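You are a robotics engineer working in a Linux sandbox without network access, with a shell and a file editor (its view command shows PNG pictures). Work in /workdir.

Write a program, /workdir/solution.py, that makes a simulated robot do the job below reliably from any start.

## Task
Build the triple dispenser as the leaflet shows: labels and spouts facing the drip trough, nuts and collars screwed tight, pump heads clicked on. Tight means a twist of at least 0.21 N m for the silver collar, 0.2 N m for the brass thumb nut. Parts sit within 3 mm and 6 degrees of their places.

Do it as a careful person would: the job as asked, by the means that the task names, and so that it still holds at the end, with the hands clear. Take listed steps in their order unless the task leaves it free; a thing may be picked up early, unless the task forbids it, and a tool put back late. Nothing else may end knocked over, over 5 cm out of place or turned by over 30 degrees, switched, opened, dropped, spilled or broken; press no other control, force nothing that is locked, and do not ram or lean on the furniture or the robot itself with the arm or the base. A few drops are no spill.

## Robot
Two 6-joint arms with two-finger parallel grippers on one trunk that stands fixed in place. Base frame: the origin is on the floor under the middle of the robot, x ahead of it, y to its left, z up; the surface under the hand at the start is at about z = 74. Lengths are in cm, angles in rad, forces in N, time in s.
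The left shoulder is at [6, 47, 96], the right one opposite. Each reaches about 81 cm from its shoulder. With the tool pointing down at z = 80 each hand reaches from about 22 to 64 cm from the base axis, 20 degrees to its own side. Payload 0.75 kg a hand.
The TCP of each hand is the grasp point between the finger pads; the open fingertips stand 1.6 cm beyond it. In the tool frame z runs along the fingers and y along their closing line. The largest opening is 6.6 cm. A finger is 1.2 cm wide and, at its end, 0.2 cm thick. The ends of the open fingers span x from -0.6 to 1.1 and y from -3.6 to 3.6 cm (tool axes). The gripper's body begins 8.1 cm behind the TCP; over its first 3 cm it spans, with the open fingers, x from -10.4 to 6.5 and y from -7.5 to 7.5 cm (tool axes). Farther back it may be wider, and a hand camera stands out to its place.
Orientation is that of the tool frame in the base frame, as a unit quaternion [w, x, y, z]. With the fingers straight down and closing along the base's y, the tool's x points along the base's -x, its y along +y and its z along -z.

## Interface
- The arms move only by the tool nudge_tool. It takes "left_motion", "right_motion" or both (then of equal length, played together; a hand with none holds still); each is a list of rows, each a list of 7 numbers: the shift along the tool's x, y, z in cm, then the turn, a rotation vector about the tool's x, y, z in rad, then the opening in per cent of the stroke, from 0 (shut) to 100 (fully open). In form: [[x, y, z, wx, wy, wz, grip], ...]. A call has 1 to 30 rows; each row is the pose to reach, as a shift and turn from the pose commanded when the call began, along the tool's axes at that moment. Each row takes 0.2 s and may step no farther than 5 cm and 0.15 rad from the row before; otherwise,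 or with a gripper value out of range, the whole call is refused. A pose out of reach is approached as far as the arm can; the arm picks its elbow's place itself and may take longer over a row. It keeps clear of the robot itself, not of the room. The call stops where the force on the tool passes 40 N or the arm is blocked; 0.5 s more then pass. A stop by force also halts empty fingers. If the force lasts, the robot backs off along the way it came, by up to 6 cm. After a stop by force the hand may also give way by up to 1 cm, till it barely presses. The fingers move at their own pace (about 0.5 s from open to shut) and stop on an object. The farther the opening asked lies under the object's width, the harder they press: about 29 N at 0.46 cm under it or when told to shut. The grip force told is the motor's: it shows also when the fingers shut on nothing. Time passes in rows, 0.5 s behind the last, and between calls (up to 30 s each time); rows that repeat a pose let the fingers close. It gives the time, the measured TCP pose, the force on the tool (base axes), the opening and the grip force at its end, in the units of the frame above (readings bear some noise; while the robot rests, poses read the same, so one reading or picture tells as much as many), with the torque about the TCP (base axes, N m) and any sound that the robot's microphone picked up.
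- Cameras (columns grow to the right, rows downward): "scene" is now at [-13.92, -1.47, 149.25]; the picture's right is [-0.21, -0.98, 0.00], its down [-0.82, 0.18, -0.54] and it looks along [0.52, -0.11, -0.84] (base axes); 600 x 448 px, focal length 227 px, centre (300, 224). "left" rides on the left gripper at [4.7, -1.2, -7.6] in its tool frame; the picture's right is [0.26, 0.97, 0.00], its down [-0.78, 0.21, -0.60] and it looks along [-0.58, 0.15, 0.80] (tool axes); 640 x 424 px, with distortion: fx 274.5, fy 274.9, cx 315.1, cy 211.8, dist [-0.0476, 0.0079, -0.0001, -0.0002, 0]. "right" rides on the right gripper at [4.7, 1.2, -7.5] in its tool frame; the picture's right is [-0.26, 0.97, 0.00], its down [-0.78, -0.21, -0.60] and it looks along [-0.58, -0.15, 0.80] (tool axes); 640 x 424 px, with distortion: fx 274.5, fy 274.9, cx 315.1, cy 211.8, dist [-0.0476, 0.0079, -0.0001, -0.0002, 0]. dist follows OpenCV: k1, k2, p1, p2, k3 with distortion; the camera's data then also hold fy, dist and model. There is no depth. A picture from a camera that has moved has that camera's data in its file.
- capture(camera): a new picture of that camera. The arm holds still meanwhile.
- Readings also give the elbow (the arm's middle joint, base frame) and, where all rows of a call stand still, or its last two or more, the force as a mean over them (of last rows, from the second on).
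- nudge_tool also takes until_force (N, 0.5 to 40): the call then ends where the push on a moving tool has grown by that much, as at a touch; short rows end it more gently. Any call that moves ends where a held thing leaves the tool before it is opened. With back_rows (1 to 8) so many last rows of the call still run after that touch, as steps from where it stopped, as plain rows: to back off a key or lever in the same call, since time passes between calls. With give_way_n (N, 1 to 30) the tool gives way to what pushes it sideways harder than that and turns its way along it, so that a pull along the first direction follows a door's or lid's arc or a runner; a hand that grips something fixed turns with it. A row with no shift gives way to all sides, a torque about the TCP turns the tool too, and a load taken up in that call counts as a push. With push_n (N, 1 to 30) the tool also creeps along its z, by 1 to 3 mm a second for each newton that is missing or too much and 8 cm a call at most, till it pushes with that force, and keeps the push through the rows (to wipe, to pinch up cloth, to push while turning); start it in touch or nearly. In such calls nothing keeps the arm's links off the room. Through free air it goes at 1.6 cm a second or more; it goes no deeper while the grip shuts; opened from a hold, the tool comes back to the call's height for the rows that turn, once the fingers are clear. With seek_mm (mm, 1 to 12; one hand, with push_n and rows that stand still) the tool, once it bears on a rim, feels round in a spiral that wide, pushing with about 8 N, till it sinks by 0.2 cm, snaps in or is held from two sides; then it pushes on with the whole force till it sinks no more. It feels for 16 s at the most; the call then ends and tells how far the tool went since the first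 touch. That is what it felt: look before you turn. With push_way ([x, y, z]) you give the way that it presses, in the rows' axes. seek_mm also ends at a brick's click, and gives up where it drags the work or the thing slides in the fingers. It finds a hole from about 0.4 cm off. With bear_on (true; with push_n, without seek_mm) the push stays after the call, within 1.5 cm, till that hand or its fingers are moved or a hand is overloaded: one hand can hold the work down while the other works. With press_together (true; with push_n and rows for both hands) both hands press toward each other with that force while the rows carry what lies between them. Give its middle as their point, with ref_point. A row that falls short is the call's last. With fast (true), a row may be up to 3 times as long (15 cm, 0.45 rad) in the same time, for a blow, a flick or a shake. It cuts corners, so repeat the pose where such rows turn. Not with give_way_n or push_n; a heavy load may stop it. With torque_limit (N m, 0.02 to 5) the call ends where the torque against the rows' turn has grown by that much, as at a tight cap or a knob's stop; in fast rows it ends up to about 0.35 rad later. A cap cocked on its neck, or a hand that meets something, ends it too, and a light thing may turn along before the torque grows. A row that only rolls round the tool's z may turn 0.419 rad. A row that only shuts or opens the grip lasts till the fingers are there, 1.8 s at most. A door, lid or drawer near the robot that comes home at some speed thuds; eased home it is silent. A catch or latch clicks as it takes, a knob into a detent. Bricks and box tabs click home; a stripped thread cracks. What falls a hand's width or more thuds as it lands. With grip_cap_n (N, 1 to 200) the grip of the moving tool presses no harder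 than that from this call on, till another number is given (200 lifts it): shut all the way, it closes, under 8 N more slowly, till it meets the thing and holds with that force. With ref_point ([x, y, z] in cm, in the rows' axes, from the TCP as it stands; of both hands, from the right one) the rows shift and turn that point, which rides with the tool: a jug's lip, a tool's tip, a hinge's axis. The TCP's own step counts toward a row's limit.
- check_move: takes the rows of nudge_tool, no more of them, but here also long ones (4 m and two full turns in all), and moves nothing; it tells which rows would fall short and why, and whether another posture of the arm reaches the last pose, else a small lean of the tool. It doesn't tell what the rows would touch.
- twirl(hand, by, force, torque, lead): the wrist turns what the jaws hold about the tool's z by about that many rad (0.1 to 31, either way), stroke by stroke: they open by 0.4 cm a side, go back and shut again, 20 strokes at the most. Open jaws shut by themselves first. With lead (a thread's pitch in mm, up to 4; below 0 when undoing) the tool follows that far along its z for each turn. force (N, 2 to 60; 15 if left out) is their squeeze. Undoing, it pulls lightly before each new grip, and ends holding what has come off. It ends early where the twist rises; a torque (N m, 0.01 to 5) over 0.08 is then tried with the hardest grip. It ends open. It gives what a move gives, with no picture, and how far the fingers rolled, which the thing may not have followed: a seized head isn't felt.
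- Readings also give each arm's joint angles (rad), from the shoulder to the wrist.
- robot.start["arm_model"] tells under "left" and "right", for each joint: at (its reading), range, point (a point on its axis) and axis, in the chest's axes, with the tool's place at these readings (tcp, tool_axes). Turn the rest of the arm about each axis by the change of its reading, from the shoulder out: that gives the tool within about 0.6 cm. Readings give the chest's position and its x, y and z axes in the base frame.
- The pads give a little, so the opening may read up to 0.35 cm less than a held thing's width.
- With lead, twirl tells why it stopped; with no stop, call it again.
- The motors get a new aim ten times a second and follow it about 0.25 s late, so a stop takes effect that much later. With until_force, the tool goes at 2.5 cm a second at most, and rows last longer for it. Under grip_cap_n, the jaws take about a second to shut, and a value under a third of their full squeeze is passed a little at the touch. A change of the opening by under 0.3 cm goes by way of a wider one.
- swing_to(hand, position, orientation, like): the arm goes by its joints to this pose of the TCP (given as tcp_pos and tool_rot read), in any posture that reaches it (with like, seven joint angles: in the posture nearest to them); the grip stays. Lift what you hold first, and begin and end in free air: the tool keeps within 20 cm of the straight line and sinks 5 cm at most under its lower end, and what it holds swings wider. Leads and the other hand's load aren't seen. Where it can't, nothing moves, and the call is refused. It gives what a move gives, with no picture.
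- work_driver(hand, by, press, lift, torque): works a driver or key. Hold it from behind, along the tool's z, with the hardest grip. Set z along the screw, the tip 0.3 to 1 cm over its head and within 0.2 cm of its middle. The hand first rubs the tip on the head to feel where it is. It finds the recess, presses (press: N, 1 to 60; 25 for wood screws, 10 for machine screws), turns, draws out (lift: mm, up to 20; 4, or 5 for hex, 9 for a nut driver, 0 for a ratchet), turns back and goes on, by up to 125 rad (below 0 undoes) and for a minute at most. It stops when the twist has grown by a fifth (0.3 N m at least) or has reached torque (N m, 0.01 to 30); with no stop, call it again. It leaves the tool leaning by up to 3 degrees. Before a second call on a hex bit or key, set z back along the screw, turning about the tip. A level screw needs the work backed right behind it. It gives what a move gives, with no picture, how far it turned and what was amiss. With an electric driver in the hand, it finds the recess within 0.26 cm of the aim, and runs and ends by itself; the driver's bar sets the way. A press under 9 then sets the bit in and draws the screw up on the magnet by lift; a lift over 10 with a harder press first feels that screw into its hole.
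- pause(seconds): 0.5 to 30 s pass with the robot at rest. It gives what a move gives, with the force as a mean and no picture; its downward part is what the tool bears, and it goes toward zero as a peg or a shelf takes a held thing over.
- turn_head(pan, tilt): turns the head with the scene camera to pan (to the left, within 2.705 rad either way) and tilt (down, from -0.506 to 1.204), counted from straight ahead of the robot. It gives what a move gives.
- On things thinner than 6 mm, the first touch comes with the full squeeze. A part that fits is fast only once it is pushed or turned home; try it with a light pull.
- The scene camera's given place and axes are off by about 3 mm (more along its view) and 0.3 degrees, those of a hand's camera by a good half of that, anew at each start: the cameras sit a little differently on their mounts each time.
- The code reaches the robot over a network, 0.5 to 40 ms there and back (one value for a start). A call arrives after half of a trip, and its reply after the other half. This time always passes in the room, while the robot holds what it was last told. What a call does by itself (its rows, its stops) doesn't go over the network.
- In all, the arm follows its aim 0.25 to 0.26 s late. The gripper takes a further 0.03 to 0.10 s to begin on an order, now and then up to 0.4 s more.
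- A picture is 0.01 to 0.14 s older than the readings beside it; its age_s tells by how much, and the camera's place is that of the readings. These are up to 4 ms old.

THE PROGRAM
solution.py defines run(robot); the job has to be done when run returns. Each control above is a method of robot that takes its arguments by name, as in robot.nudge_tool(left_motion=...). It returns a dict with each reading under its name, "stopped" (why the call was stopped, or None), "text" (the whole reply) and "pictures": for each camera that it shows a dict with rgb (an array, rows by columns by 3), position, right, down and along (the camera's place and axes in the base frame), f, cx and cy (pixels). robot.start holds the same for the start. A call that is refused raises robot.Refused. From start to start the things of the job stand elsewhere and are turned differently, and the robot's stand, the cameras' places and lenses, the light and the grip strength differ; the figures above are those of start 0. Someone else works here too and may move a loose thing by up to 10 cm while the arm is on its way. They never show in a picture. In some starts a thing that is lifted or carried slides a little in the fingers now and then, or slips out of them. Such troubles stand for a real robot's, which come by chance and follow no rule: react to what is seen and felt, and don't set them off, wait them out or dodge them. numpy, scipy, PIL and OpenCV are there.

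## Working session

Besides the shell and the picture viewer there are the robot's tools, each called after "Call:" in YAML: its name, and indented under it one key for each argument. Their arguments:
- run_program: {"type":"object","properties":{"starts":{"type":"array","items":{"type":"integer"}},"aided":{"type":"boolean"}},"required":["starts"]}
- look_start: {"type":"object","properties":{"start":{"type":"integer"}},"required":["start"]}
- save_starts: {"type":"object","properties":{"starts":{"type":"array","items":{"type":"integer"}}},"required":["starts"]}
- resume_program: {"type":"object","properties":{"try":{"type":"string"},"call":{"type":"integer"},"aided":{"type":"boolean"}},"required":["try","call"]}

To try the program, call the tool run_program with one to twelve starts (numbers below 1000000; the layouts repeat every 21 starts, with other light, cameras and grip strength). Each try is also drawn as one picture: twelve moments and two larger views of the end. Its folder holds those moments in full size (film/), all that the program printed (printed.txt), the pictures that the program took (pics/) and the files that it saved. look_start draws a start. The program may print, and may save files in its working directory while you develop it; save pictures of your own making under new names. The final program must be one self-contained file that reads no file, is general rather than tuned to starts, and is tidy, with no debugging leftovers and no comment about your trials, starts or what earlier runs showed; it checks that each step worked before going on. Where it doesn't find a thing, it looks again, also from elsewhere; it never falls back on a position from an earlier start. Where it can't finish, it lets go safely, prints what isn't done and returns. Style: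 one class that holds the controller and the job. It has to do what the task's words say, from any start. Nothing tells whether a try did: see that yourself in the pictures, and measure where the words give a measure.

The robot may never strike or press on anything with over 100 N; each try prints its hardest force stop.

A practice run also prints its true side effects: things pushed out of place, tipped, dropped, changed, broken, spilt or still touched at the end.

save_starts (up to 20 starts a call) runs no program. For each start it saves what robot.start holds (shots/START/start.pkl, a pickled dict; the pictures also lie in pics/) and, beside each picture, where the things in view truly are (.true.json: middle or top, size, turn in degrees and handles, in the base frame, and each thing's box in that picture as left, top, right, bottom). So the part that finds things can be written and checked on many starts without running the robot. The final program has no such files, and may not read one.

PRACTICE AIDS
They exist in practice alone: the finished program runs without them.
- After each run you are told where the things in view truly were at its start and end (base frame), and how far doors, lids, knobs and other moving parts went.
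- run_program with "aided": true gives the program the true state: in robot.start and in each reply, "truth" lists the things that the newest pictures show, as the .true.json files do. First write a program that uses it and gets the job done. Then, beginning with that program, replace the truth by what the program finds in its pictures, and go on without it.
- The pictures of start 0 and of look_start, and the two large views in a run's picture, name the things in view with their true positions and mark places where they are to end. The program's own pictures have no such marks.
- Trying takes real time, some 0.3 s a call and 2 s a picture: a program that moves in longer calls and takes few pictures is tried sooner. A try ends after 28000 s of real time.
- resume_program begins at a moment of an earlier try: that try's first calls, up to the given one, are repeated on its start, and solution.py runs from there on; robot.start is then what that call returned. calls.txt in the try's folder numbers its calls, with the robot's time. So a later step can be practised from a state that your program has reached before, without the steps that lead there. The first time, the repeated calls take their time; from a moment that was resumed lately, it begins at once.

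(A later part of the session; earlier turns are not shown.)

```bash
cd /workdir && ls && wc -l src/*.py && ls runs 2>/dev/null | tail -12
```

```text
KEEP
ba.py
build.py
cam.py
crop.py
devlib.py
dry.py
e1.py
e2.py
e3.py
e4.py
e5.py
e6.py
exp
lg.sh
lq.sh
lr.py
ov.py
pics
pl.py
probe_res.pkl
rp.py
runfaces.sh
runs
sheet.py
shots
show.py
solution.py
src
src_018
src_019
src_old1
st.py
start0
sub.py
t1.py
t10.py
t11.py
t12.py
t13.py
t14.py
t15.py
t16.py
t17.py
t18.py
t1shapes.py
t2.py
t20.py
t21.py
t22.py
t23.py
t24.py
t25.py
t26.py
t27.py
t28.py
t3.py
t30.py
t31.py
t32.py
t33.py
t34.py
t35.py
t4.py
t40.py
t41.py
t42.py
t43.py
t44.py
t45.py
t46.py
t47.py
t48.py
t49.py
t5.py
t50.py
t51.py
t52.py
t53.py
t54.py
t55.py
t56.py
t57.py
t58.py
t6.py
t60.py
t61.py
t62.py
t63.py
t64.py
t65.py
t7.py
t8.py
t9.py
v
    86 src/a_geom.py
   144 src/b_shape.py
   197 src/c_parts.py
   201 src/d_view.py
    83 src/e_kin.py
   372 src/f_world.py
   137 src/g_find.py
   243 src/h_plan.py
   261 src/i_ctrl.py
   222 src/j_see.py
   337 src/k_hand.py
   208 src/l_job.py
     4 src/z_run.py
  2495 total
019_start32
019_start33
020_start0
020_start1
020_start3
020_start6
021_start1
021_start14
021_start3
021_start4
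021_start5
021_start6
```

```bash
cd /workdir && cat src/f_world.py src/j_see.py
```

```text
# ------------------------------------------------------------------ the gripper's shape

def finger_hulls(width):
    """Blade and knuckle of both fingers as hulls of points, in the tool's frame."""
    blade = [(x, y, 1.58 - d) for d in (0, 4.5) for x in (-0.17 - 0.357 * d, 0.8 + 0.205 * d)
             for y in (0.098 * d, 0.24 + 0.424 * d)]
    side = [(1.8 + 0.97 * np.cos(a), -4.52 + 0.97 * np.sin(a)) for a in np.arange(12) * np.pi / 6]
    knuckle = [(x, y, z) for x, z in side + [(-1.78, -2.9), (-2.5, -5.5), (1.42, -7.2)] for y in (0.58, 2.75)]
    return [(np.array(hull) + (0, width / 2, 0)) * (1, sign, 1) for hull in (blade, knuckle) for sign in (1, -1)]


def finger_edges(width):
    shape = Shape()
    for sign in (1, -1):
        y = width / 2
        shape.line((-0.237, sign * (y + 0.02), 1.375), (-1.237, sign * (y + 0.294), -1.425), pitch=0.2)
        shape.line((0.843, sign * (y + 0.324), 1.375), (1.253, sign * (y + 1.172), -0.625), pitch=0.15)
        shape.line((0, sign * y, 1.575), (0.65, sign * y, 1.575), pitch=0.08)
    return shape


GRIPPER = Shape().filler(-3, 3, -8.5, 8.5, -11.5, -6.5).filler(-11.8, 7.2, -3.2, 3.2, -15, -7).round(0, 0, 4.5, -24, -11)
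FINGERS = Shape().filler(-2.5, 2.8, -6.1, 6.1, -7, -2).filler(-1.5, 1.5, -4.8, 4.8, -2, TIP)
SWEPT = Shape().round(0, 0, 11, -24, -7).round(0, 0, 5.5, -7, TIP)
LINK = Shape().round(0, 0, 5.5, -5, 35)


class Reading:
    """What one arm's motors tell."""

    def __init__(self, hand, reply):
        w, x, y, z = reply[hand + "_tool_rot"]
        self.pose = pose(reply[hand + "_tcp_pos"], Rotation.from_quat([x, y, z, w]).as_matrix())
        coarse, fine = joints_of(hand, reply[hand + "_joint angles"]), joints_for(hand, self.pose)
        self.joints = fine if fine is not None and np.abs(fine - coarse).max() < 0.1 else coarse
        self.width = reply[hand + "_grip_width"]
        self.force = np.array(reply[hand + "_ft_force"], float)


# ------------------------------------------------------------------ where things are

HANDS = ("left", "right")
JOINT_ERROR = np.array([0.03, 0.025, 0.03, 0.05, 0.04, 0.045])
OTHER_ERROR = np.r_[[0.2] * 3, [0.005] * 3, [0.005] * 9, [0.00012] * 9]
DRIFT = np.r_[[0.07] * 3, [0.003] * 3]
STANDING = (0.5, 0.5, 0.01, 0.001, 0.001, 0.05)
FALLEN = (0.5, 0.5, 0.08, 0.05, 0.05, 0.08)
SEATED = (0.08, 0.08, 0.03, 0.004, 0.004, 0.015)


class Part:
    """A thing, at a pose on its parent: the table (None), another part, or a hand's name."""

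    def __init__(self, kind, slot):
        self.kind, self.name, self.shape, self.slot = kind, kind.name, kind.shape, slot
        self.parent, self.local = None, np.eye(4)
        self.faces = np.zeros(4)
        self.origin = self.seat = self.grip = None
        self.fitted, self.dropped, self.turned = False, False, 0.0


def carry(rot, origin, pivot):
    """Takes a step along the axes rot about origin to the base's axes and another pivot."""
    out = np.zeros((6, 6))
    out[:3, :3] = out[3:, 3:] = rot
    out[:3, 3:] = np.cross(rot.T, pivot - origin).T
    return out


class World:
    """A Kalman filter over the parts' poses, the cameras' mounts and the errors of the arms' readings."""

    def __init__(self):
        self.parts, self.readings, self.table, self.steps = [], {}, None, {}
        self.mean, self.cov = np.zeros(0), np.zeros((0, 0))
        self.error = {hand: self.new_slot(np.r_[JOINT_ERROR, OTHER_ERROR, DRIFT]) for hand in HANDS}
        for hand, slot in self.error.items():
            shift = jacobian(hand, joints_for(hand, pose((42, 0.45 * SHOULDER[hand][1], 90), DOWN)))[:3]
            joints = slice(slot.start, slot.start + 6)
            self.cov[joints, joints] = np.linalg.inv(np.diag(JOINT_ERROR ** -2) + shift.T @ shift / 0.5 ** 2)
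        self.mount = {hand: self.new_slot([0.15] * 3 + [0.003] * 3) for hand in HANDS}
        self.mount["scene"] = self.new_slot([0.3, 0.3, 0.5] + [0.005] * 3)

    def new_slot(self, spread):
        start = len(self.mean)
        self.mean = np.r_[self.mean, np.zeros(len(spread))]
        self.cov = np.pad(self.cov, (0, len(spread)))
        self.cov[start:, start:] = np.diag(np.square(spread))
        return slice(start, len(self.mean))

    def add(self, kind, T, parent=None, spread=STANDING):
        part = Part(kind, self.new_slot(np.zeros(6)))
        self.parts.append(part)
        self.put(part, T, parent, spread)
        return part

    def from_edge(self, spots):
        """How far spots (x, y) lie inside the table's edge."""
        middle = self.table.mean(0)
        halves = (self.table[1:3] - self.table[:2]) / 2
        return np.minimum(*(norm(half) - np.abs((spots - middle) @ half) / norm(half) for half in halves))

    def named(self, name):
        return [part for part in self.parts if part.name == name]

    def family(self, part):
        """The part and all that rides on it."""
        return [part] + [kin for child in self.parts if child.parent is part for kin in self.family(child)]

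    def put(self, part, T, parent=None, spread=STANDING):
        """Forgets where a part was; it is now at the base pose T, riding on parent."""
        part.parent, part.local = parent, inv(self.frame(parent)) @ T
        self.mean[part.slot] = 0
        self.cov[part.slot, :] = self.cov[:, part.slot] = 0
        self.loosen(part, spread)

    def loosen(self, part, spread, about=None):
        """Allows for a move of the part along and about the axes of a pose (else the base's axes at the part)."""
        here, rot = self.place(part)[:3, 3], self.frame(part.parent)[:3, :3]
        about = pose(here) if about is None else about
        mix = carry(rot.T, 0 * here, 0 * here) @ carry(about[:3, :3], about[:3, 3], here) * spread
        self.cov[part.slot, part.slot] += mix @ mix.T

    def note(self, hand, reading):
        """Takes an arm's new reading; the part of its error that is bound to the posture fades."""
        if hand in self.readings:
            moved = gap(self.readings[hand].pose, reading.pose)
            kept = np.exp(-norm(moved[:3]) / 30 - norm(moved[3:]) / 1.5)
            drift = slice(self.error[hand].stop - 6, self.error[hand].stop)
            self.mean[drift] *= kept
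            self.cov[drift, :] *= kept
            self.cov[:, drift] *= kept
            self.cov[drift, drift] += np.diag((1 - kept ** 2) * DRIFT ** 2)
        self.readings[hand] = reading

    @staticmethod
    def error_basis(hand, T):
        """The tool's step for each error of the arm other than its joints' offsets."""
        away = T[:3, 3] - (42, 0.45 * SHOULDER[hand][1], 85)
        return np.hstack([np.eye(6), np.kron(np.eye(6), away), np.eye(6)])

    def misread(self, hand, T, joints):
        """The step from a pose as read, at these joints, to the true one."""
        error = self.mean[self.error[hand]]
        key = hand, T.tobytes(), error.tobytes()
        if key not in self.steps:
            if len(self.steps) > 200:
                self.steps.clear()
            self.steps[key] = gap(tool_at(hand, joints), tool_at(hand, joints + error[:6])) + self.error_basis(hand, T) @ error[6:]
        return self.steps[key]

    def tool(self, hand):
        """The tool's true pose."""
        now = self.readings[hand]
        return stepped(now.pose, self.misread(hand, now.pose, now.joints))

    def load(self, hand):
        return next((part for part in self.parts if part.parent == hand), None)

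    def arm(self, hand):
        """Shapes and poses of an arm's fingers, gripper, forearm, upper arm and load."""
        q, tool, part = self.readings[hand].joints, self.tool(hand), self.load(hand)
        upper = pose(SHOULDER[hand], turn((0, 0, q[0])) @ turn((0, q[1] + CRANK, 0)))
        fore = upper @ pose(UPPER * UP, turn((0, q[2] - CRANK, 0)))
        return [(FINGERS, tool), (GRIPPER, tool), (LINK, fore), (LINK, upper)] + ([(part.shape, self.place(part))] if part else [])

    def as_read(self, hand, T):
        """What the arm will read when the tool truly is at T."""
        error = self.mean[self.error[hand]]
        joints = joints_for(hand, within_reach(hand, stepped(T, -self.error_basis(hand, T) @ error[6:])))
        return tool_at(hand, joints - error[:6])

    def frame(self, parent):
        if parent is None:
            return np.eye(4)
        return self.tool(parent) if parent in HANDS else self.place(parent)

    def place(self, part):
        """The part's pose in the base frame."""
        return self.frame(part.parent) @ stepped(part.local, self.mean[part.slot])

    def sway(self, body, pivot):
        """The step of a part or tool about a pivot for each change of the filter's state."""
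        out = np.zeros((6, len(self.mean)))
        while isinstance(body, Part):
            out[:, body.slot] = carry(self.frame(body.parent)[:3, :3], self.place(body)[:3, 3], pivot)
            body = body.parent
        if body is not None:
            now = self.readings[body]
            slopes = np.hstack([jacobian(body, now.joints), self.error_basis(body, now.pose)])
            out[:, self.error[body]] = carry(np.eye(3), now.pose[:3, 3], pivot) @ slopes
        return out

    def aim(self, view):
        """Gives the view its true pose; returns the camera's step for each change of the state."""
        slot = self.mount[view.camera]
        if view.camera == "scene":
            view.T, rot, out = stepped(view.given, self.mean[slot]), np.eye(3), self.sway(None, None)
        else:
            if self.readings[view.camera] is not view.reading:
                self.note(view.camera, view.reading)
            tool = self.tool(view.camera)
            view.T, rot = tool @ stepped(inv(view.reading.pose) @ view.given, self.mean[slot]), tool[:3, :3]
            out = self.sway(view.camera, view.T[:3, 3])
        out[:, slot] = carry(rot, np.zeros(3), np.zeros(3))
        return out

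    def view(self, picture, camera):
        """The picture as a view, with the arms masked."""
        view = View(picture, camera, self.readings.get(camera))
        self.aim(view)
        for hand in HANDS:
            now = self.readings[hand]
            if hand == camera:
                for hull in finger_hulls(now.width):
                    view.cover(view.free, apply(self.tool(hand), hull), 0, 3)
            else:
                for hull in finger_hulls(now.width):
                    view.cover(view.free, apply(self.tool(hand), hull * (1.1, 1.05, 1) + (0, 0, 0.2)), 0, 1)
                for shape, T in self.arm(hand)[1:4]:
                    for corners in shape.corners:
                        view.cover(view.free, apply(T, corners), 0)
        return view

    def blockers(self, view, part=None, T=None, shape=None):
        """The other parts that may hide some of a part, or of a shape at T."""
        def cone(shape, T):
            corners = apply(T, shape.corners.reshape(-1, 3)) - view.T[:3, 3]
            rays = corners / np.linalg.norm(corners, axis=1, keepdims=True)
            middle = rays.mean(0) / norm(rays.mean(0))
            return middle, np.arccos(np.clip((rays @ middle).min(), -1, 1))

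        way, width = cone(shape or part.shape, self.place(part) if T is None else T)
        others = [(other.shape, self.place(other)) for other in self.parts if other is not part]
        cones = [cone(*other) for other in others]
        return [other for other, (axis, half) in zip(others, cones) if way @ axis > np.cos(min(width + half, 3))]

    def learn_mount(self, picture, hand):
        """Finds how the camera sits on the gripper from the edges of the open fingers."""
        view = View(picture, hand, self.readings[hand])
        given, step = inv(view.reading.pose) @ view.given, np.zeros(6)
        prior = np.diag(np.r_[[0.15] * 3, [0.003] * 3] ** -2)
        for reach in (14, 10, 7, 4, 3, 2):
            view.T = stepped(given, step)
            points, pixels, normals, weights = outline(view, finger_edges(view.reading.width), np.eye(4))
            offsets, clear = view.nearest_edges(pixels, normals, reach)
            sides = np.array([view.sample(view.level, pixels + (offsets + k)[:, None] * normals) for k in (-3, 3)])
            weights = 0.3 * clear * (sides.max(0) > 1.4 * sides.min(0)) / (1 + (offsets / (0.5 * reach)) ** 2) ** 2
            slope = -pull(view, points, normals, view.T[:3, 3])
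            known = slope.T @ (slope * weights[:, None]) + prior
            step = step + np.linalg.solve(known, slope.T @ (weights * offsets) - prior @ step)
        slot = self.mount[hand]
        self.mean[slot], self.cov[slot, slot] = step, np.linalg.inv(known)

    def register(self, view, parts, span=0.05):
        """Hints for parts that all seem shifted because the camera is turned by up to span."""
        self.aim(view)
        eye, step = view.T[:3, 3], np.zeros(6)
        for cell, count in ((0.007, int(span / 0.007)), (0.0035, 3)):
            edges = {part: outline(view, part.shape, stepped(self.place(part), step, eye)) for part in parts}
            parts = [part for part in parts if edges[part][3].sum() > 5]
            if not parts:
                return []
            turns = [(np.r_[0, 0, 0, axis * cell * gain], count // fewer)
                     for axis, gain, fewer in zip(view.T[:3, :3].T, (1, 1, 2), (1, 1, 3))]
            score, more = match(view, [np.concatenate(e) for e in zip(*(edges[part] for part in parts))], turns, eye)
            step = step + more
        return [(part, stepped(self.place(part), step, eye)) for part in parts] if score > 0.3 else []

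    def probe(self, view, part):
        """Score and pose at which a part is best seen, of the poses that the doubt about it allows."""
        T, eye = self.place(part), view.T[:3, 3]
        pivot = apply(T, part.grip.spot)
        sway = self.sway(part, pivot) - carry(np.eye(3), eye, pivot) @ self.aim(view)
        doubt = np.linalg.cholesky(sway @ self.cov @ sway.T)
        points, _, normals, weights = edges = outline(view, part.shape, T, self.blockers(view, part))
        if weights.sum() < 4:
            return 0.0, T
        slope = pull(view, points, normals, pivot) @ doubt * np.sqrt(weights / weights.sum())[:, None]
        _, pixels, ways = np.linalg.svd(slope, full_matrices=False)
        counts = np.minimum(np.round(3.3 * pixels), (11, 7, 4, 2, 1, 0)[:len(pixels)]).astype(int)
        score, step = match(view, edges, [(doubt @ way * 3 / max(count, 1), count) for way, count in zip(ways, counts)], pivot)
        return score, stepped(T, step, pivot)

    def observe(self, view, parts, hints=()):
        """Fits the edges of the parts to the view; hints are (part, pose at which it seems to be).

        Gives for each part in view the share of its edges that were found and their weight.
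        """
        camera = self.aim(view)
        start = self.mean.copy()
        if hints:
            terms = []
            for part, seems in hints:
                T = self.place(part)
                points, _, normals, weights = outline(view, part.shape, seems)
< truncated lines 299-326 >
...* 2
                    terms.append((sway, slope, offsets, good / noise * 25 / (good.sum() + 25)))
            gain = self.weigh(terms, start)
        if terms:
            self.cov = self.cov - gain
            self.cov = (self.cov + self.cov.T) / 2
        for part in self.parts:
            part.local = stepped(part.local, self.mean[part.slot])
            self.mean[part.slot] = 0
        self.aim(view)
        return found

    def read_labels(self, view):
        """Gathers for each side of each bottle how much it looks like the label, against the plain band under it."""
        self.aim(view)
        across, up = (axis.ravel() for axis in np.meshgrid(np.linspace(-1.3, 1.3, 5), (1.0, 1.7, 3.6, 4.4, 5.2, 6.0, 6.8)))
        for part in self.parts:
            if part.name not in BOTTLES:
                continue
            for side, T in enumerate(spins(self.place(part), 4)):
                points = apply(T, np.c_[across, np.full(across.size, -2.62), up])
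                way = view.T[:3, 3] - points.mean(0)
                facing = -T[:3, 1] @ way / norm(way)
                shown = view.shows(view.project(points)) & (apply(inv(view.T), points)[:, 2] > 2)
                if facing < 0.2 or not shown.any():
                    continue
                for shape, at in self.blockers(view, part):
                    shown &= ~shape.hides(apply(inv(at), view.T[:3, 3]), apply(inv(at), points), -0.2)
                blue = view.sample(view.tint, view.project(points)) @ (0, -1, 1)
                patch, band = blue[shown & (up > 2)], blue[shown & (up < 2)]
                if len(patch) > 7 and len(band) > 2:
                    lighter = np.median(patch) - np.median(band)
                    label = -0.15 - lighter if part.kind.paint == "white" else lighter - 0.42
                    part.faces[side] += np.clip(label / 0.25, -1, 1) * min(facing * shown.mean() * view.focal[0] / norm(way) / 2, 1)

    def weigh(self, terms, start):
        """One step of the filter from the state start; gives what it would take off the covariance."""
        if not terms:
            self.mean = start.copy()
            return None
        sway = np.vstack([term[0] for term in terms])
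        known = block_diag(*(slope.T @ (slope * weights[:, None]) for _, slope, _, weights in terms))
        push = np.concatenate([slope.T @ (weights * offsets) for _, slope, offsets, weights in terms])
        spread = self.cov @ sway.T
        gain = np.linalg.solve((np.eye(len(known)) + known @ sway @ spread).T, spread.T).T
        self.mean = start + gain @ (push + known @ sway @ (self.mean - start))
        return gain @ known @ spread.T

    # -------------------------------------------------------------- looking

    @staticmethod
    def eyeing(hand, spot, distance, pitch, yaw):
        """The tool pose from which a hand's camera has a spot in the free part of its picture, and the camera's place."""
        eye = np.array([4.72, -1.24 * side_of(hand), -7.58])
        rot = pitched(0, 0, 0, pitch, yaw)[:3, :3]
        T = pose(spot - rot @ (eye + distance * np.array([-0.28, 0.08 * side_of(hand), 0.957])), rot)
        return T, apply(T, eye)

    def free_hands(self):
        return [hand for hand in HANDS if self.world.load(hand) is None]

    def viewpoint(self, spot, distance, normals=(UP,), part=None):
        """A hand and a tool pose whose camera has a free view of a spot, from the side of one of the normals."""
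        options = []
        for hand in self.free_hands():
            for yaw in np.radians(np.arange(-180, 180, 20)):
                for pitch in np.radians(np.arange(-20, 41, 15)):
                    T, eye = self.eyeing(hand, spot, distance, pitch, yaw)
                    facing = max(normal @ (eye - spot) / distance for normal in normals)
                    if facing > 0.3:
                        cost = 4 * (1 - facing) + strain(hand, T, 59.5)
                        options.append((cost, (cost, hand, T, eye)))

        def cost_of(option):
            cost, hand, T, eye = option
            line = spot + np.outer(np.linspace(0.12, 1, 25), eye - spot)
            hidden = Room(self.world, hand, [part]).distance(line, table=False).min() < 0.8
            return cost + 3 * hidden if np.min(Room(self.world, hand).clearance([T], OPEN)) > 2.5 else np.inf

        chosen = cheapest(options, cost_of)[1]
        return None if chosen is None else chosen[1:3]

    def watch(self, hand, spot, busy):
        """Sets a hand's camera on a spot from the side, clear of the other hand at its pose busy."""
        room, self.watching = Room(self.world, hand, extra=[(SWEPT, busy)]), None
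        options = [(0.12 * (distance - 30) + 3 * abs(pitch - 0.8) + 1.5 * abs(yaw - 1.05),
                    self.eyeing(hand, spot, distance, pitch, -side_of(hand) * yaw)[0])
                   for distance in (30, 34, 38, 43) for pitch in (0.8, 0.6, 0.4) for yaw in (1.05, 1.3, 0.8, 1.9)]
        now = self.world.tool(hand)
        options += [(cost - 0.8, now) for cost, T in options if norm(gap(now, T) * (1, 1, 1, 25, 25, 25)) < 7.5]
        for _, T in sorted(options, key=lambda option: option[0]):
            if (T is now or strain(hand, T, 59.5) < 1.5) and np.min(room.clearance([T], OPEN)) > 2.9:
                if T is not now:
                    if self.route(hand, T)[0] > 0:
                        continue
                    self.grip[hand] = 100.0
                    self.travel(hand, T)
                self.watching = hand
                return

    def look_from(self, hand, T):
        self.grip[hand] = 100.0
        self.travel(hand, T)
        return self.capture(hand)

    def survey(self):
        """Finds the table and the rack, learns the errors of both arms, and gives views of the whole table."""
        world = self.world
        for hand in HANDS:
            self.anchor(hand)
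            self.follow(hand, [parked(hand)], 3.6)
            world.learn_mount(self.robot.capture(camera=hand)["pictures"][hand], hand)
        self.take(self.robot.turn_head(pan=0.0, tilt=0.9))
        scene = self.capture("scene")
        world.table = table_outline(scene)
        for name, area in (("rack", WHOLE_TABLE), ("leaflet", (60, 92, -35, 35))):
            found = Search(world, [scene], area).find(KINDS[name])
            if not found:
                raise Trouble(f"the {name} is not to be seen")
            world.add(KINDS[name], found[0][1])
        rack, views = world.parts[0], [scene]
        self.rack = rack
        world.observe(scene, world.parts)
        for hand in HANDS:
            side = side_of(hand)
            view = self.look_from(hand, pitched(world.place(rack)[0, 3] - 9, 15 * side, 103, 0.0, -0.26 * side))
            world.observe(view, [rack], world.register(view, [rack], 0.13))
            views += [view] + self.sweep(hand, world.parts)
        return views

    def sweep(self, hand, parts, shift=0.0):
        """Views from all over one hand's half of the table."""
        views, side = [], side_of(hand)
        for x, y, pitch in SWEEP:
            views.append(self.look_from(hand, pitched(x, (y + shift) * side, 103, pitch, -0.26 * side)))
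            self.world.observe(views[-1], parts, self.world.register(views[-1], parts))
        return views

    def take_stock(self, views):
        """Adds the things that the views show and that are still missing; gives the names of those not found."""
        world = self.world
        for stock in STOCK:
            for view in views:
                world.aim(view)
            search = Search(world, views)
            for name in stock:
                missing = stock[name] - len(world.named(name))
                rest = pose(1.4 * UP * (name == "bar"))
                for score, T in search.find(KINDS[name], missing, [rest])[:missing] if missing else ():
                    if score < 1:
                        break
                    new = [world.add(KINDS[name], T)]
                    if name == "stand":
                        new += [world.add(KINDS["pump"], T @ pose((x, 0, STAND - FLANGE)), new[0], SEATED) for x in HOLES]
                    if name == "bar":
                        new.append(world.add(KINDS["rest"], T @ inv(rest)))
                    for part in new:
                        search.leave_out(part.shape, world.place(part))
            for view in views:
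                world.observe(view, world.parts, world.register(view, world.parts) if stock is STOCK[0] else ())
        for view in views:
            world.read_labels(view)
        return [name for stock in STOCK for name in stock if len(world.named(name)) < stock[name]]

    def jolt(self, part, share=1.0):
        """Allows for a load's slide and swing between the pads, and for its spin where they hold it by something round."""
        T = self.world.place(part) @ pose(part.grip.spot)
        self.world.loosen(part, share * np.array([0.08, 0.01, 0.14, 0.004, 0.04, 0.004]), pose(T[:3, 3], self.world.tool(part.parent)[:3, :3]))
        self.world.loosen(part, (0, 0, 0, 0, 0, share * 0.08 * (len(part.grip.ways) > 2)), T)

    def look(self, hand, part=None):
        """Fits what a hand's camera shows, loads included; tells whether a part is where it is thought to be."""
        world = self.world
        view = self.view = self.capture(hand)
        held = [thing for thing in world.parts if thing.parent in HANDS]
        family = [] if part is None else world.family(part)
        standing_parts = [thing for thing in world.parts if thing not in held + self.lost]
        hints = dict(world.register(view, standing_parts, 0.025))
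        there = True
        if part is not None:
            T = hints.get(part, world.place(part))
            seems = T @ inv(world.place(part))
            edges = [outline(view, kin.shape, seems @ world.place(kin), world.blockers(view, kin)) for kin in family]
            score, at = slide(view, part.kind, T, 1.0, 0.12, [np.concatenate(column) for column in zip(*edges)])
            there = score > 0.35
            for kin in family:
                hints[kin] = at @ inv(world.place(part)) @ world.place(kin)
        for thing in held:
            self.jolt(thing, 0.08)
            score, seems = world.probe(view, thing)
            if score > 0.3:
                hints[thing] = seems
        parts = [thing for thing in standing_parts + held if there or thing not in family]
        found = world.observe(view, parts, [hint for hint in hints.items() if hint[0] in parts])
        return there and (part is None or max(found.get(kin, (0,))[0] for kin in family) > 0.3)

    def check(self, hand, part):
        """Makes sure with a hand's camera that a part is where it is thought to be."""
        if not self.look(hand, part):
            self.lose(part)
            raise Trouble(f"the {part.name} is not where it should be")

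    def views_of(self, part, T, distances):
        """Views of a lost part at T, from above and then from the side, or into an end if it lies."""
        world, views, spot = self.world, [], apply(T, part.shape.middle)
        others = [thing for thing in world.parts if thing not in world.family(part)]
        ways = [T[:3, 2], -T[:3, 2]] if abs(T[2, 2]) < 0.9 else [np.array([0, -np.sign(spot[1]), 0])]
        for distance, normals in zip(distances, ([UP], [0.85 * UP + 0.53 * way for way in ways])):
            where = self.viewpoint(spot, distance, normals, part)
            if where is not None:
                views.append(self.look_from(*where))
                world.observe(views[-1], others, world.register(views[-1], others, 0.025))
        return views

    def sightings(self, part, views, spot=None, reach=0.0):
        """Likely (score, pose) of a lost part around a spot or anywhere, best first."""
        area = WHOLE_TABLE if spot is None else (spot[0] - reach, spot[0] + reach, spot[1] - reach, spot[1] + reach)
        rests = [pose()] + [pose(1.4 * UP)] * (part.name == "bar") + [fall.rest for fall in part.kind.falls if part.dropped]
        return Search(self.world, views, area, self.world.family(part)).find(part.kind, 1, rests)

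    def seek(self, part):
        """Finds a lost part again: where it should be, then nearby, then all over the table."""
        world, spot = self.world, self.world.place(part)[:3, 3]
        others, size = [thing for thing in world.parts if thing not in world.family(part)], part.kind.size
        views = self.views_of(part, world.place(part), (34, 28))
        score, T = Search(world, views, without=world.family(part)).confirm(part.kind, world.place(part), 0.12)
        if score > 0.55 and (part.parent is not None or not part.dropped):
            return self.regain(part, T, part.parent, views)
        for hand in [None] + sorted(self.free_hands(), key=lambda hand: -side_of(hand) * spot[1]):
            if hand is not None:
                views += self.sweep(hand, others)
            for score, T in self.sightings(part, views, None if hand else spot, 13 + size)[:2]:
                closer = self.views_of(part, T, [14 + 1.5 * size] * 2) if score > 0.25 and (score < 1 or part.dropped) else []
                if closer:
                    score, T = (self.sightings(part, closer, apply(T, part.shape.middle), 5 + size) + [(0, T)])[0]
                if score > (1 if not closer else 0.7 if T[2, 2] > 0.9 else 0.5):
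                    return self.regain(part, T, None, views + closer)
        part.dropped = bool(part.kind.falls)
        raise Trouble(f"the {part.name} is not to be found")

    def regain(self, part, T, parent, views):
        world = self.world
        world.put(part, T, parent, FALLEN if part.kind.fall_of(T) else STANDING)
        self.lost.remove(part)
        part.dropped = False
        world.observe(views[-1], [thing for thing in world.parts if thing not in self.lost])
        if parent is None:
            part.faces[:] = 0
            for view in views:
                world.read_labels(view)

    def label_known(self, bottle):
        """Looks at a bottle's sides till the label's is known, and makes that side its front."""
        world = self.world
        for looks in range(3):
            first, second = np.sort(bottle.faces)[:1:-1]
            if (first > 0.4 and first > second + 0.4) or (first > -0.2 and second < -0.3):
                side = int(bottle.faces.argmax())
                bottle.local, bottle.faces = spins(bottle.local, 4)[side], np.array([3.0, -1, -1, -1])
                return True
            T = world.place(bottle)
            normals = [-side[:3, 1] for side, seen in zip(spins(T, 4), bottle.faces) if seen > min(-0.3, second - 0.01)]
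            where = self.viewpoint(apply(T, (0, 0, 4.5)), 22 + 4 * looks, normals, bottle)
            if where is None or looks == 2:
                return False
            self.grip[where[0]] = 100.0
            self.travel(*where)
            self.check(where[0], bottle)
            world.read_labels(self.view)
```

```bash
cd /workdir && cat src/i_ctrl.py
```

```text
# ------------------------------------------------------------------ the controller and the job

class Trouble(Exception):
    """A step did not work."""


def pitched(x, y, z, pitch=0.0, yaw=0.0):
    """A tool pose with the fingers down, pitched forward and then turned."""
    return pose((x, y, z), turn((0, 0, yaw)) @ turn((0, -pitch, 0)) @ DOWN)


def parked(hand):
    return pitched(27, 51 * side_of(hand), 106, 0.0, -0.26 * side_of(hand))


SWEEP = ((27, 18, -0.1), (50, 21, 0.0), (52, 43, 0.0), (39, 45, -0.1), (27, 43, -0.1))
SMALLEST = np.array([0.0015, 0.003, 0.003, 0.0012, 0.0012, 0.002])
AIMS = ((0, 0, 0), (0, 0, 0), (0, 0, 1), (0, 0, -1), (1, 0, 0), (-1, 0, 0), (0, 1, 0), (0, -1, 0))
TOUCH, ROLL, TIGHT = 4.5, 2.75, (0.27, 0.22)


class Builder:
    """Moves the arms, keeps track of the parts and builds the dispenser."""

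    def __init__(self, robot):
        self.robot, self.world = robot, World()
        self.aim, self.grip, self.view = {}, {hand: 100.0 for hand in HANDS}, None
        self.learned = {hand: np.zeros((2, 6)) for hand in HANDS}
        self.ways = {hand: np.zeros(6) for hand in HANDS}
        self.adrift, self.lost, self.snapped = set(HANDS), [], False
        self.rack = self.stand_at = self.watching = None
        self.take(robot.start)

    # -------------------------------------------------------------- talking to the robot

    def take(self, reply):
        for hand in HANDS:
            self.world.note(hand, Reading(hand, reply))
        return self.listen(reply)

    def listen(self, reply):
        """Keeps track of whether the last click was that of a part snapping on, not off."""
        sounds = re.findall("snap|pop", "".join(re.findall("^heard.*", reply.get("text", ""), re.MULTILINE)))
        self.snapped = sounds[-1] == "snap" if sounds else self.snapped
        return reply

    def joints(self, hand):
        return self.world.readings[hand].joints

    def command(self, hand, q, way):
        """The command that brings to q joints that move this way (+1, -1) or rest (0)."""
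        steady, friction = lag_of(q)
        forth, back = self.learned[hand]
        return np.clip(q + steady + (forth + back) / 2 + way * np.maximum(friction + (forth - back) / 2, 0), *STOPS)

    def anchor(self, hand):
        """Makes the commanded pose exactly known again, in free air."""
        self.ways[hand] = np.zeros(6)
        q = self.command(hand, self.joints(hand), 0)
        T = tool_at(hand, q)
        like = np.insert(q * (-1, 1, 1, -1, 1, -1) if hand == "left" else q, 2, 0.0)
        try:
            self.take(self.robot.swing_to(hand=hand, position=T[:3, 3].tolist(), like=like.tolist(),
                                          orientation=np.roll(Rotation.from_matrix(T[:3, :3]).as_quat(), 1).tolist()))
            self.aim[hand] = T
            self.adrift.discard(hand)
        except self.robot.Refused:
            self.aim.setdefault(hand, self.world.readings[hand].pose)

    def send(self, hand, steps, **options):
        """Plays steps from the commanded pose; notices a lost load and a stop that was not asked for."""
        rows = [[*map(float, step), self.grip[hand]] for step in steps]
        aims = [self.aim[hand] @ pose(step[:3], turn(step[3:])) for step in [np.zeros(6)] + list(steps)]
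        reply = self.take(self.robot.nudge_tool(**{hand + "_motion": rows}, **options))
        stopped, part, q = reply["stopped"] or "", self.world.load(hand), self.joints(hand)
        self.aim[hand] = aims[-1]
        if stopped:
            self.adrift.add(hand)
            self.ways[hand] = np.zeros(6)
            self.aim[hand] = nearest_on(aims, tool_at(hand, q)) if "row's line" in stopped else tool_at(hand, q + lag_of(q)[0])
        if part is not None and ("left the tool" in stopped or self.world.readings[hand].width < part.grip.width - 0.55):
            self.lose(part)
            raise Trouble(f"the {part.name} slipped from the fingers")
        if stopped and not options:
            raise Trouble(f"the {hand} arm was {stopped}")
        return reply

    def play(self, hand, aims, **options):
        """Commands the poses one after the other, with more rows where a step is too long."""
        poses, last = [], self.aim[hand]
        for T in aims:
            step = gap(last, T)
            count = int(max(norm(step[:3]) / 4.8, norm(step[3:]) / 0.14)) + 1
            poses += [stepped(last, step * (k + 1) / count) for k in range(count)]
            last = T
        for first in range(0, len(poses), 30):
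            back = inv(self.aim[hand])
            reply = self.send(hand, [gap(np.eye(4), back @ T) for T in poses[first:first + 30]], **options)
            if reply["stopped"]:
                break
        return reply

    def roll(self, hand, to, pace=0.41, **options):
        """Turns the last joint alone toward an angle, by pace a row."""
        angle = np.clip(to - self.joints(hand)[5], -29.9 * pace, 29.9 * pace)
        angles = np.linspace(0, angle, int(abs(angle) / pace) + 2)[1:]
        return self.send(hand, np.outer(angles, np.eye(6)[5]), **options)["stopped"] or ""

    def relax(self, hand):
        """Takes the push off the tool where it stands."""
        self.ways[hand] = np.zeros(6)
        self.drive(hand, [self.joints(hand)], False, until_force=38)

    def set_grip(self, hand, width, force=200):
        self.grip[hand] = float(np.clip(100 * width / OPEN, 0, 100))
        self.play(hand, [self.aim[hand]] * 3, grip_cap_n=force)
        return self.world.readings[hand].width

    def capture(self, camera):
        return self.world.view(self.listen(self.robot.capture(camera=camera))["pictures"][camera], camera)

    def lose(self, part):
        """Notes that a part has to be sought; a lost load is first thought to be under the hand."""
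        world = self.world
        part = part.parent if part.parent in world.named("stand") else part
        T, seat = world.place(part), part.seat
        if part.parent in HANDS:
            part.dropped = bool(part.kind.falls)
            if seat is not None and norm(gap(T, self.seat_of(seat))[:2]) < 0.6:
                world.put(part, self.goal_for(part, self.seat_of(seat), seat.thread) @ part.local, seat.parent)
            elif norm(gap(T, part.origin[0])[:2]) < 1.0:
                world.put(part, *part.origin)
            else:
                world.put(part, standing(*apply(T, part.shape.middle)[:2], yaw_of(T)))
        if part not in self.lost:
            self.lost.append(part)

    # -------------------------------------------------------------- moving

    def drive(self, hand, targets, learn=True, **options):
        """Takes the joints through the targets, leading each by its sag and friction."""
        q, aims, ways = self.joints(hand), [], np.sign(self.ways[hand]) / 2
        for target in targets:
            moves = np.abs(target - q) > SMALLEST
            ways = np.where(moves, np.sign(target - q), ways)
            q = np.where(moves, target, q)
            aims.append(tool_at(hand, self.command(hand, q, ways)))
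        self.ways[hand] = ways
        reply = self.play(hand, aims, **options)
        if learn and not reply["stopped"] and self.world.readings[hand].force[2] < TOUCH:
            short = q - self.joints(hand)
            if np.abs(short).max() > 0.025:
                self.adrift.add(hand)
            else:
                short = np.clip(short, -0.01, 0.01) * (0.4, 0.5, 0.5, 0.25, 0.25, 0.25)
                self.learned[hand] = np.clip(self.learned[hand] + short * [ways == 1, ways == -1], -0.015, 0.015)
        return reply

    def follow(self, hand, tools, speed, learn=True, **options):
        """Moves the tool through true poses, easing in and out; speed in cm a row."""
        reads = [self.world.readings[hand].pose] + [self.world.as_read(hand, T) for T in tools]
        steps = [gap(a, b) for a, b in zip(reads, reads[1:])]
        marks = np.r_[0, np.cumsum([max(norm(s[:3]), 30 * norm(s[3:]), 1e-6) for s in steps])]
        ramp_rows = 3 if speed > 1 else 1
        count = int(np.ceil(marks[-1] / speed)) + ramp_rows - 1
        pace = np.minimum(np.minimum(np.arange(1, count + 1), np.arange(count, 0, -1) * 0.7) / ramp_rows, 1)
        targets = []
        for at in np.cumsum(pace) / pace.sum() * marks[-1]:
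            k = min(np.searchsorted(marks, at - 1e-9) - 1, len(steps) - 1)
            T = stepped(reads[k], steps[k] * (at - marks[k]) / (marks[k + 1] - marks[k]))
            targets.append(joints_for(hand, within_reach(hand, T)))
        return self.drive(hand, targets, learn, **options)

    def route(self, hand, goal):
        """The lowest way to a true pose that keeps clear of everything, and how much room it lacks."""
        part = self.world.load(hand)
        load = None if part is None else apply(part.local, part.shape.skin)
        width = max(self.world.readings[hand].width, self.grip[hand] * OPEN / 100)
        room, best = Room(self.world, hand), (np.inf, None)
        arm = Room(self.world, hand, self.world.parts + [BODY], self.world.arm(other(hand)))
        for tools in routes(hand, within_reach(hand, self.world.tool(hand)), goal):
            free = np.minimum(*room.clearance(tools, width, load))
            steps = np.arange(len(tools))
            wanted = np.minimum(np.minimum(free[0] - 0.2 + 0.5 * steps, free[-1] - 0.2 + 0.5 * steps[::-1]), 2.3)
            apart = np.minimum(*arm.clearance(tools, width, load, False))
            lack = max((wanted - free).max(), 4 * (min(apart[0] - 0.2, 2.8) - apart.min()))
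            best = min(best, (lack, tools), key=lambda option: option[0])
            if lack <= 0:
                break
        return best

    def travel(self, hand, goal):
        """Takes the tool to a true pose; the other arm is parked if it is in the way."""
        if hand in self.adrift:
            self.anchor(hand)
        if hand == self.watching:
            self.watching = None
        lack, tools = self.route(hand, goal)
        if lack > 0 and side_of(hand) * self.world.tool(other(hand))[1, 3] > -44:
            self.park(other(hand))
            lack, tools = self.route(hand, goal)
        if lack > 1.5:
            raise Trouble(f"the {hand} arm has no free way")
        self.follow(hand, tools[1:], 3.6)
        if hand in self.adrift:
            self.anchor(hand)
            self.follow(hand, [goal], 1.0)
        if self.world.load(hand) is not None:
            self.jolt(self.world.load(hand))

    def park(self, hand):
        self.watching = None
        lack, tools = self.route(hand, parked(hand))
        if lack > 3:
            raise Trouble(f"the {hand} arm has no free way back")
        self.follow(hand, tools[1:], 3.6)

    def rise(self, hand, height=HOVER, speed=0.8):
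        """Lifts the tool straight up."""
        now = self.world.tool(hand)
        self.follow(hand, [shifted(now, UP * up) for up in np.linspace(0, height, 5)[1:]], speed)

    def guard(self, hand):
        """A change of the force that the joints' friction does not reach in the arm's posture."""
        return float(np.interp(self.joints(hand)[2] - CRANK, (0.6, 1.6), (25, 14)))

    def sink(self, hand, tools, speed, press=0.0, learn=True):
        """Moves through true poses; tells whether the tool came to bear on something, and then eases off."""
        stopped = self.follow(hand, tools, speed, learn, until_force=min(self.guard(hand) + press, 38))["stopped"]
        touched = bool(stopped) or self.world.readings[hand].force[2] > TOUCH
        if touched:
            self.relax(hand)
        return touched

    def trim(self, hand, goal, point, within=0.07):
        """Brings a point of the tool over its place at the goal pose, and turns the tool right, by the wrist."""
        for _ in range(4):
            now, q = self.world.tool(hand), self.joints(hand)
            miss = np.r_[(apply(goal, point) - apply(now, point))[:2], gap(now, goal)[5]]
            if norm(miss[:2]) < within and abs(miss[2]) < max(0.007, within / 12):
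                break
            change = np.linalg.solve(jacobian(hand, q, apply(tool_at(hand, q), point))[[0, 1, 5], 3:], miss)
            change = np.r_[0, 0, 0, np.clip(change, -0.05, 0.05)]
            run_up = -0.008 * np.sign(change) * (np.abs(change) > SMALLEST) * (np.abs(change) < 0.007)
            self.drive(hand, [q + run_up] * 2 * bool(run_up.any()) + [q + change])

    def settle(self, hand, goal, point, within=0.07):
        """Brings the tool to a goal close by, exactly over it and about at its height."""
        for _ in range(3):
            miss = gap(self.world.tool(hand), goal)
            if abs(miss[2]) < 0.2 and norm(miss[3:5]) < 0.025 and norm(miss[:2]) < 0.4:
                break
            if hand in self.adrift:
                self.anchor(hand)
            if self.sink(hand, [goal], 0.4):
                goal = shifted(goal, 0.12 * UP)
                self.rise(hand, 0.3, 0.4)
                self.trim(hand, goal, point, within)
        self.trim(hand, goal, point, within)
```

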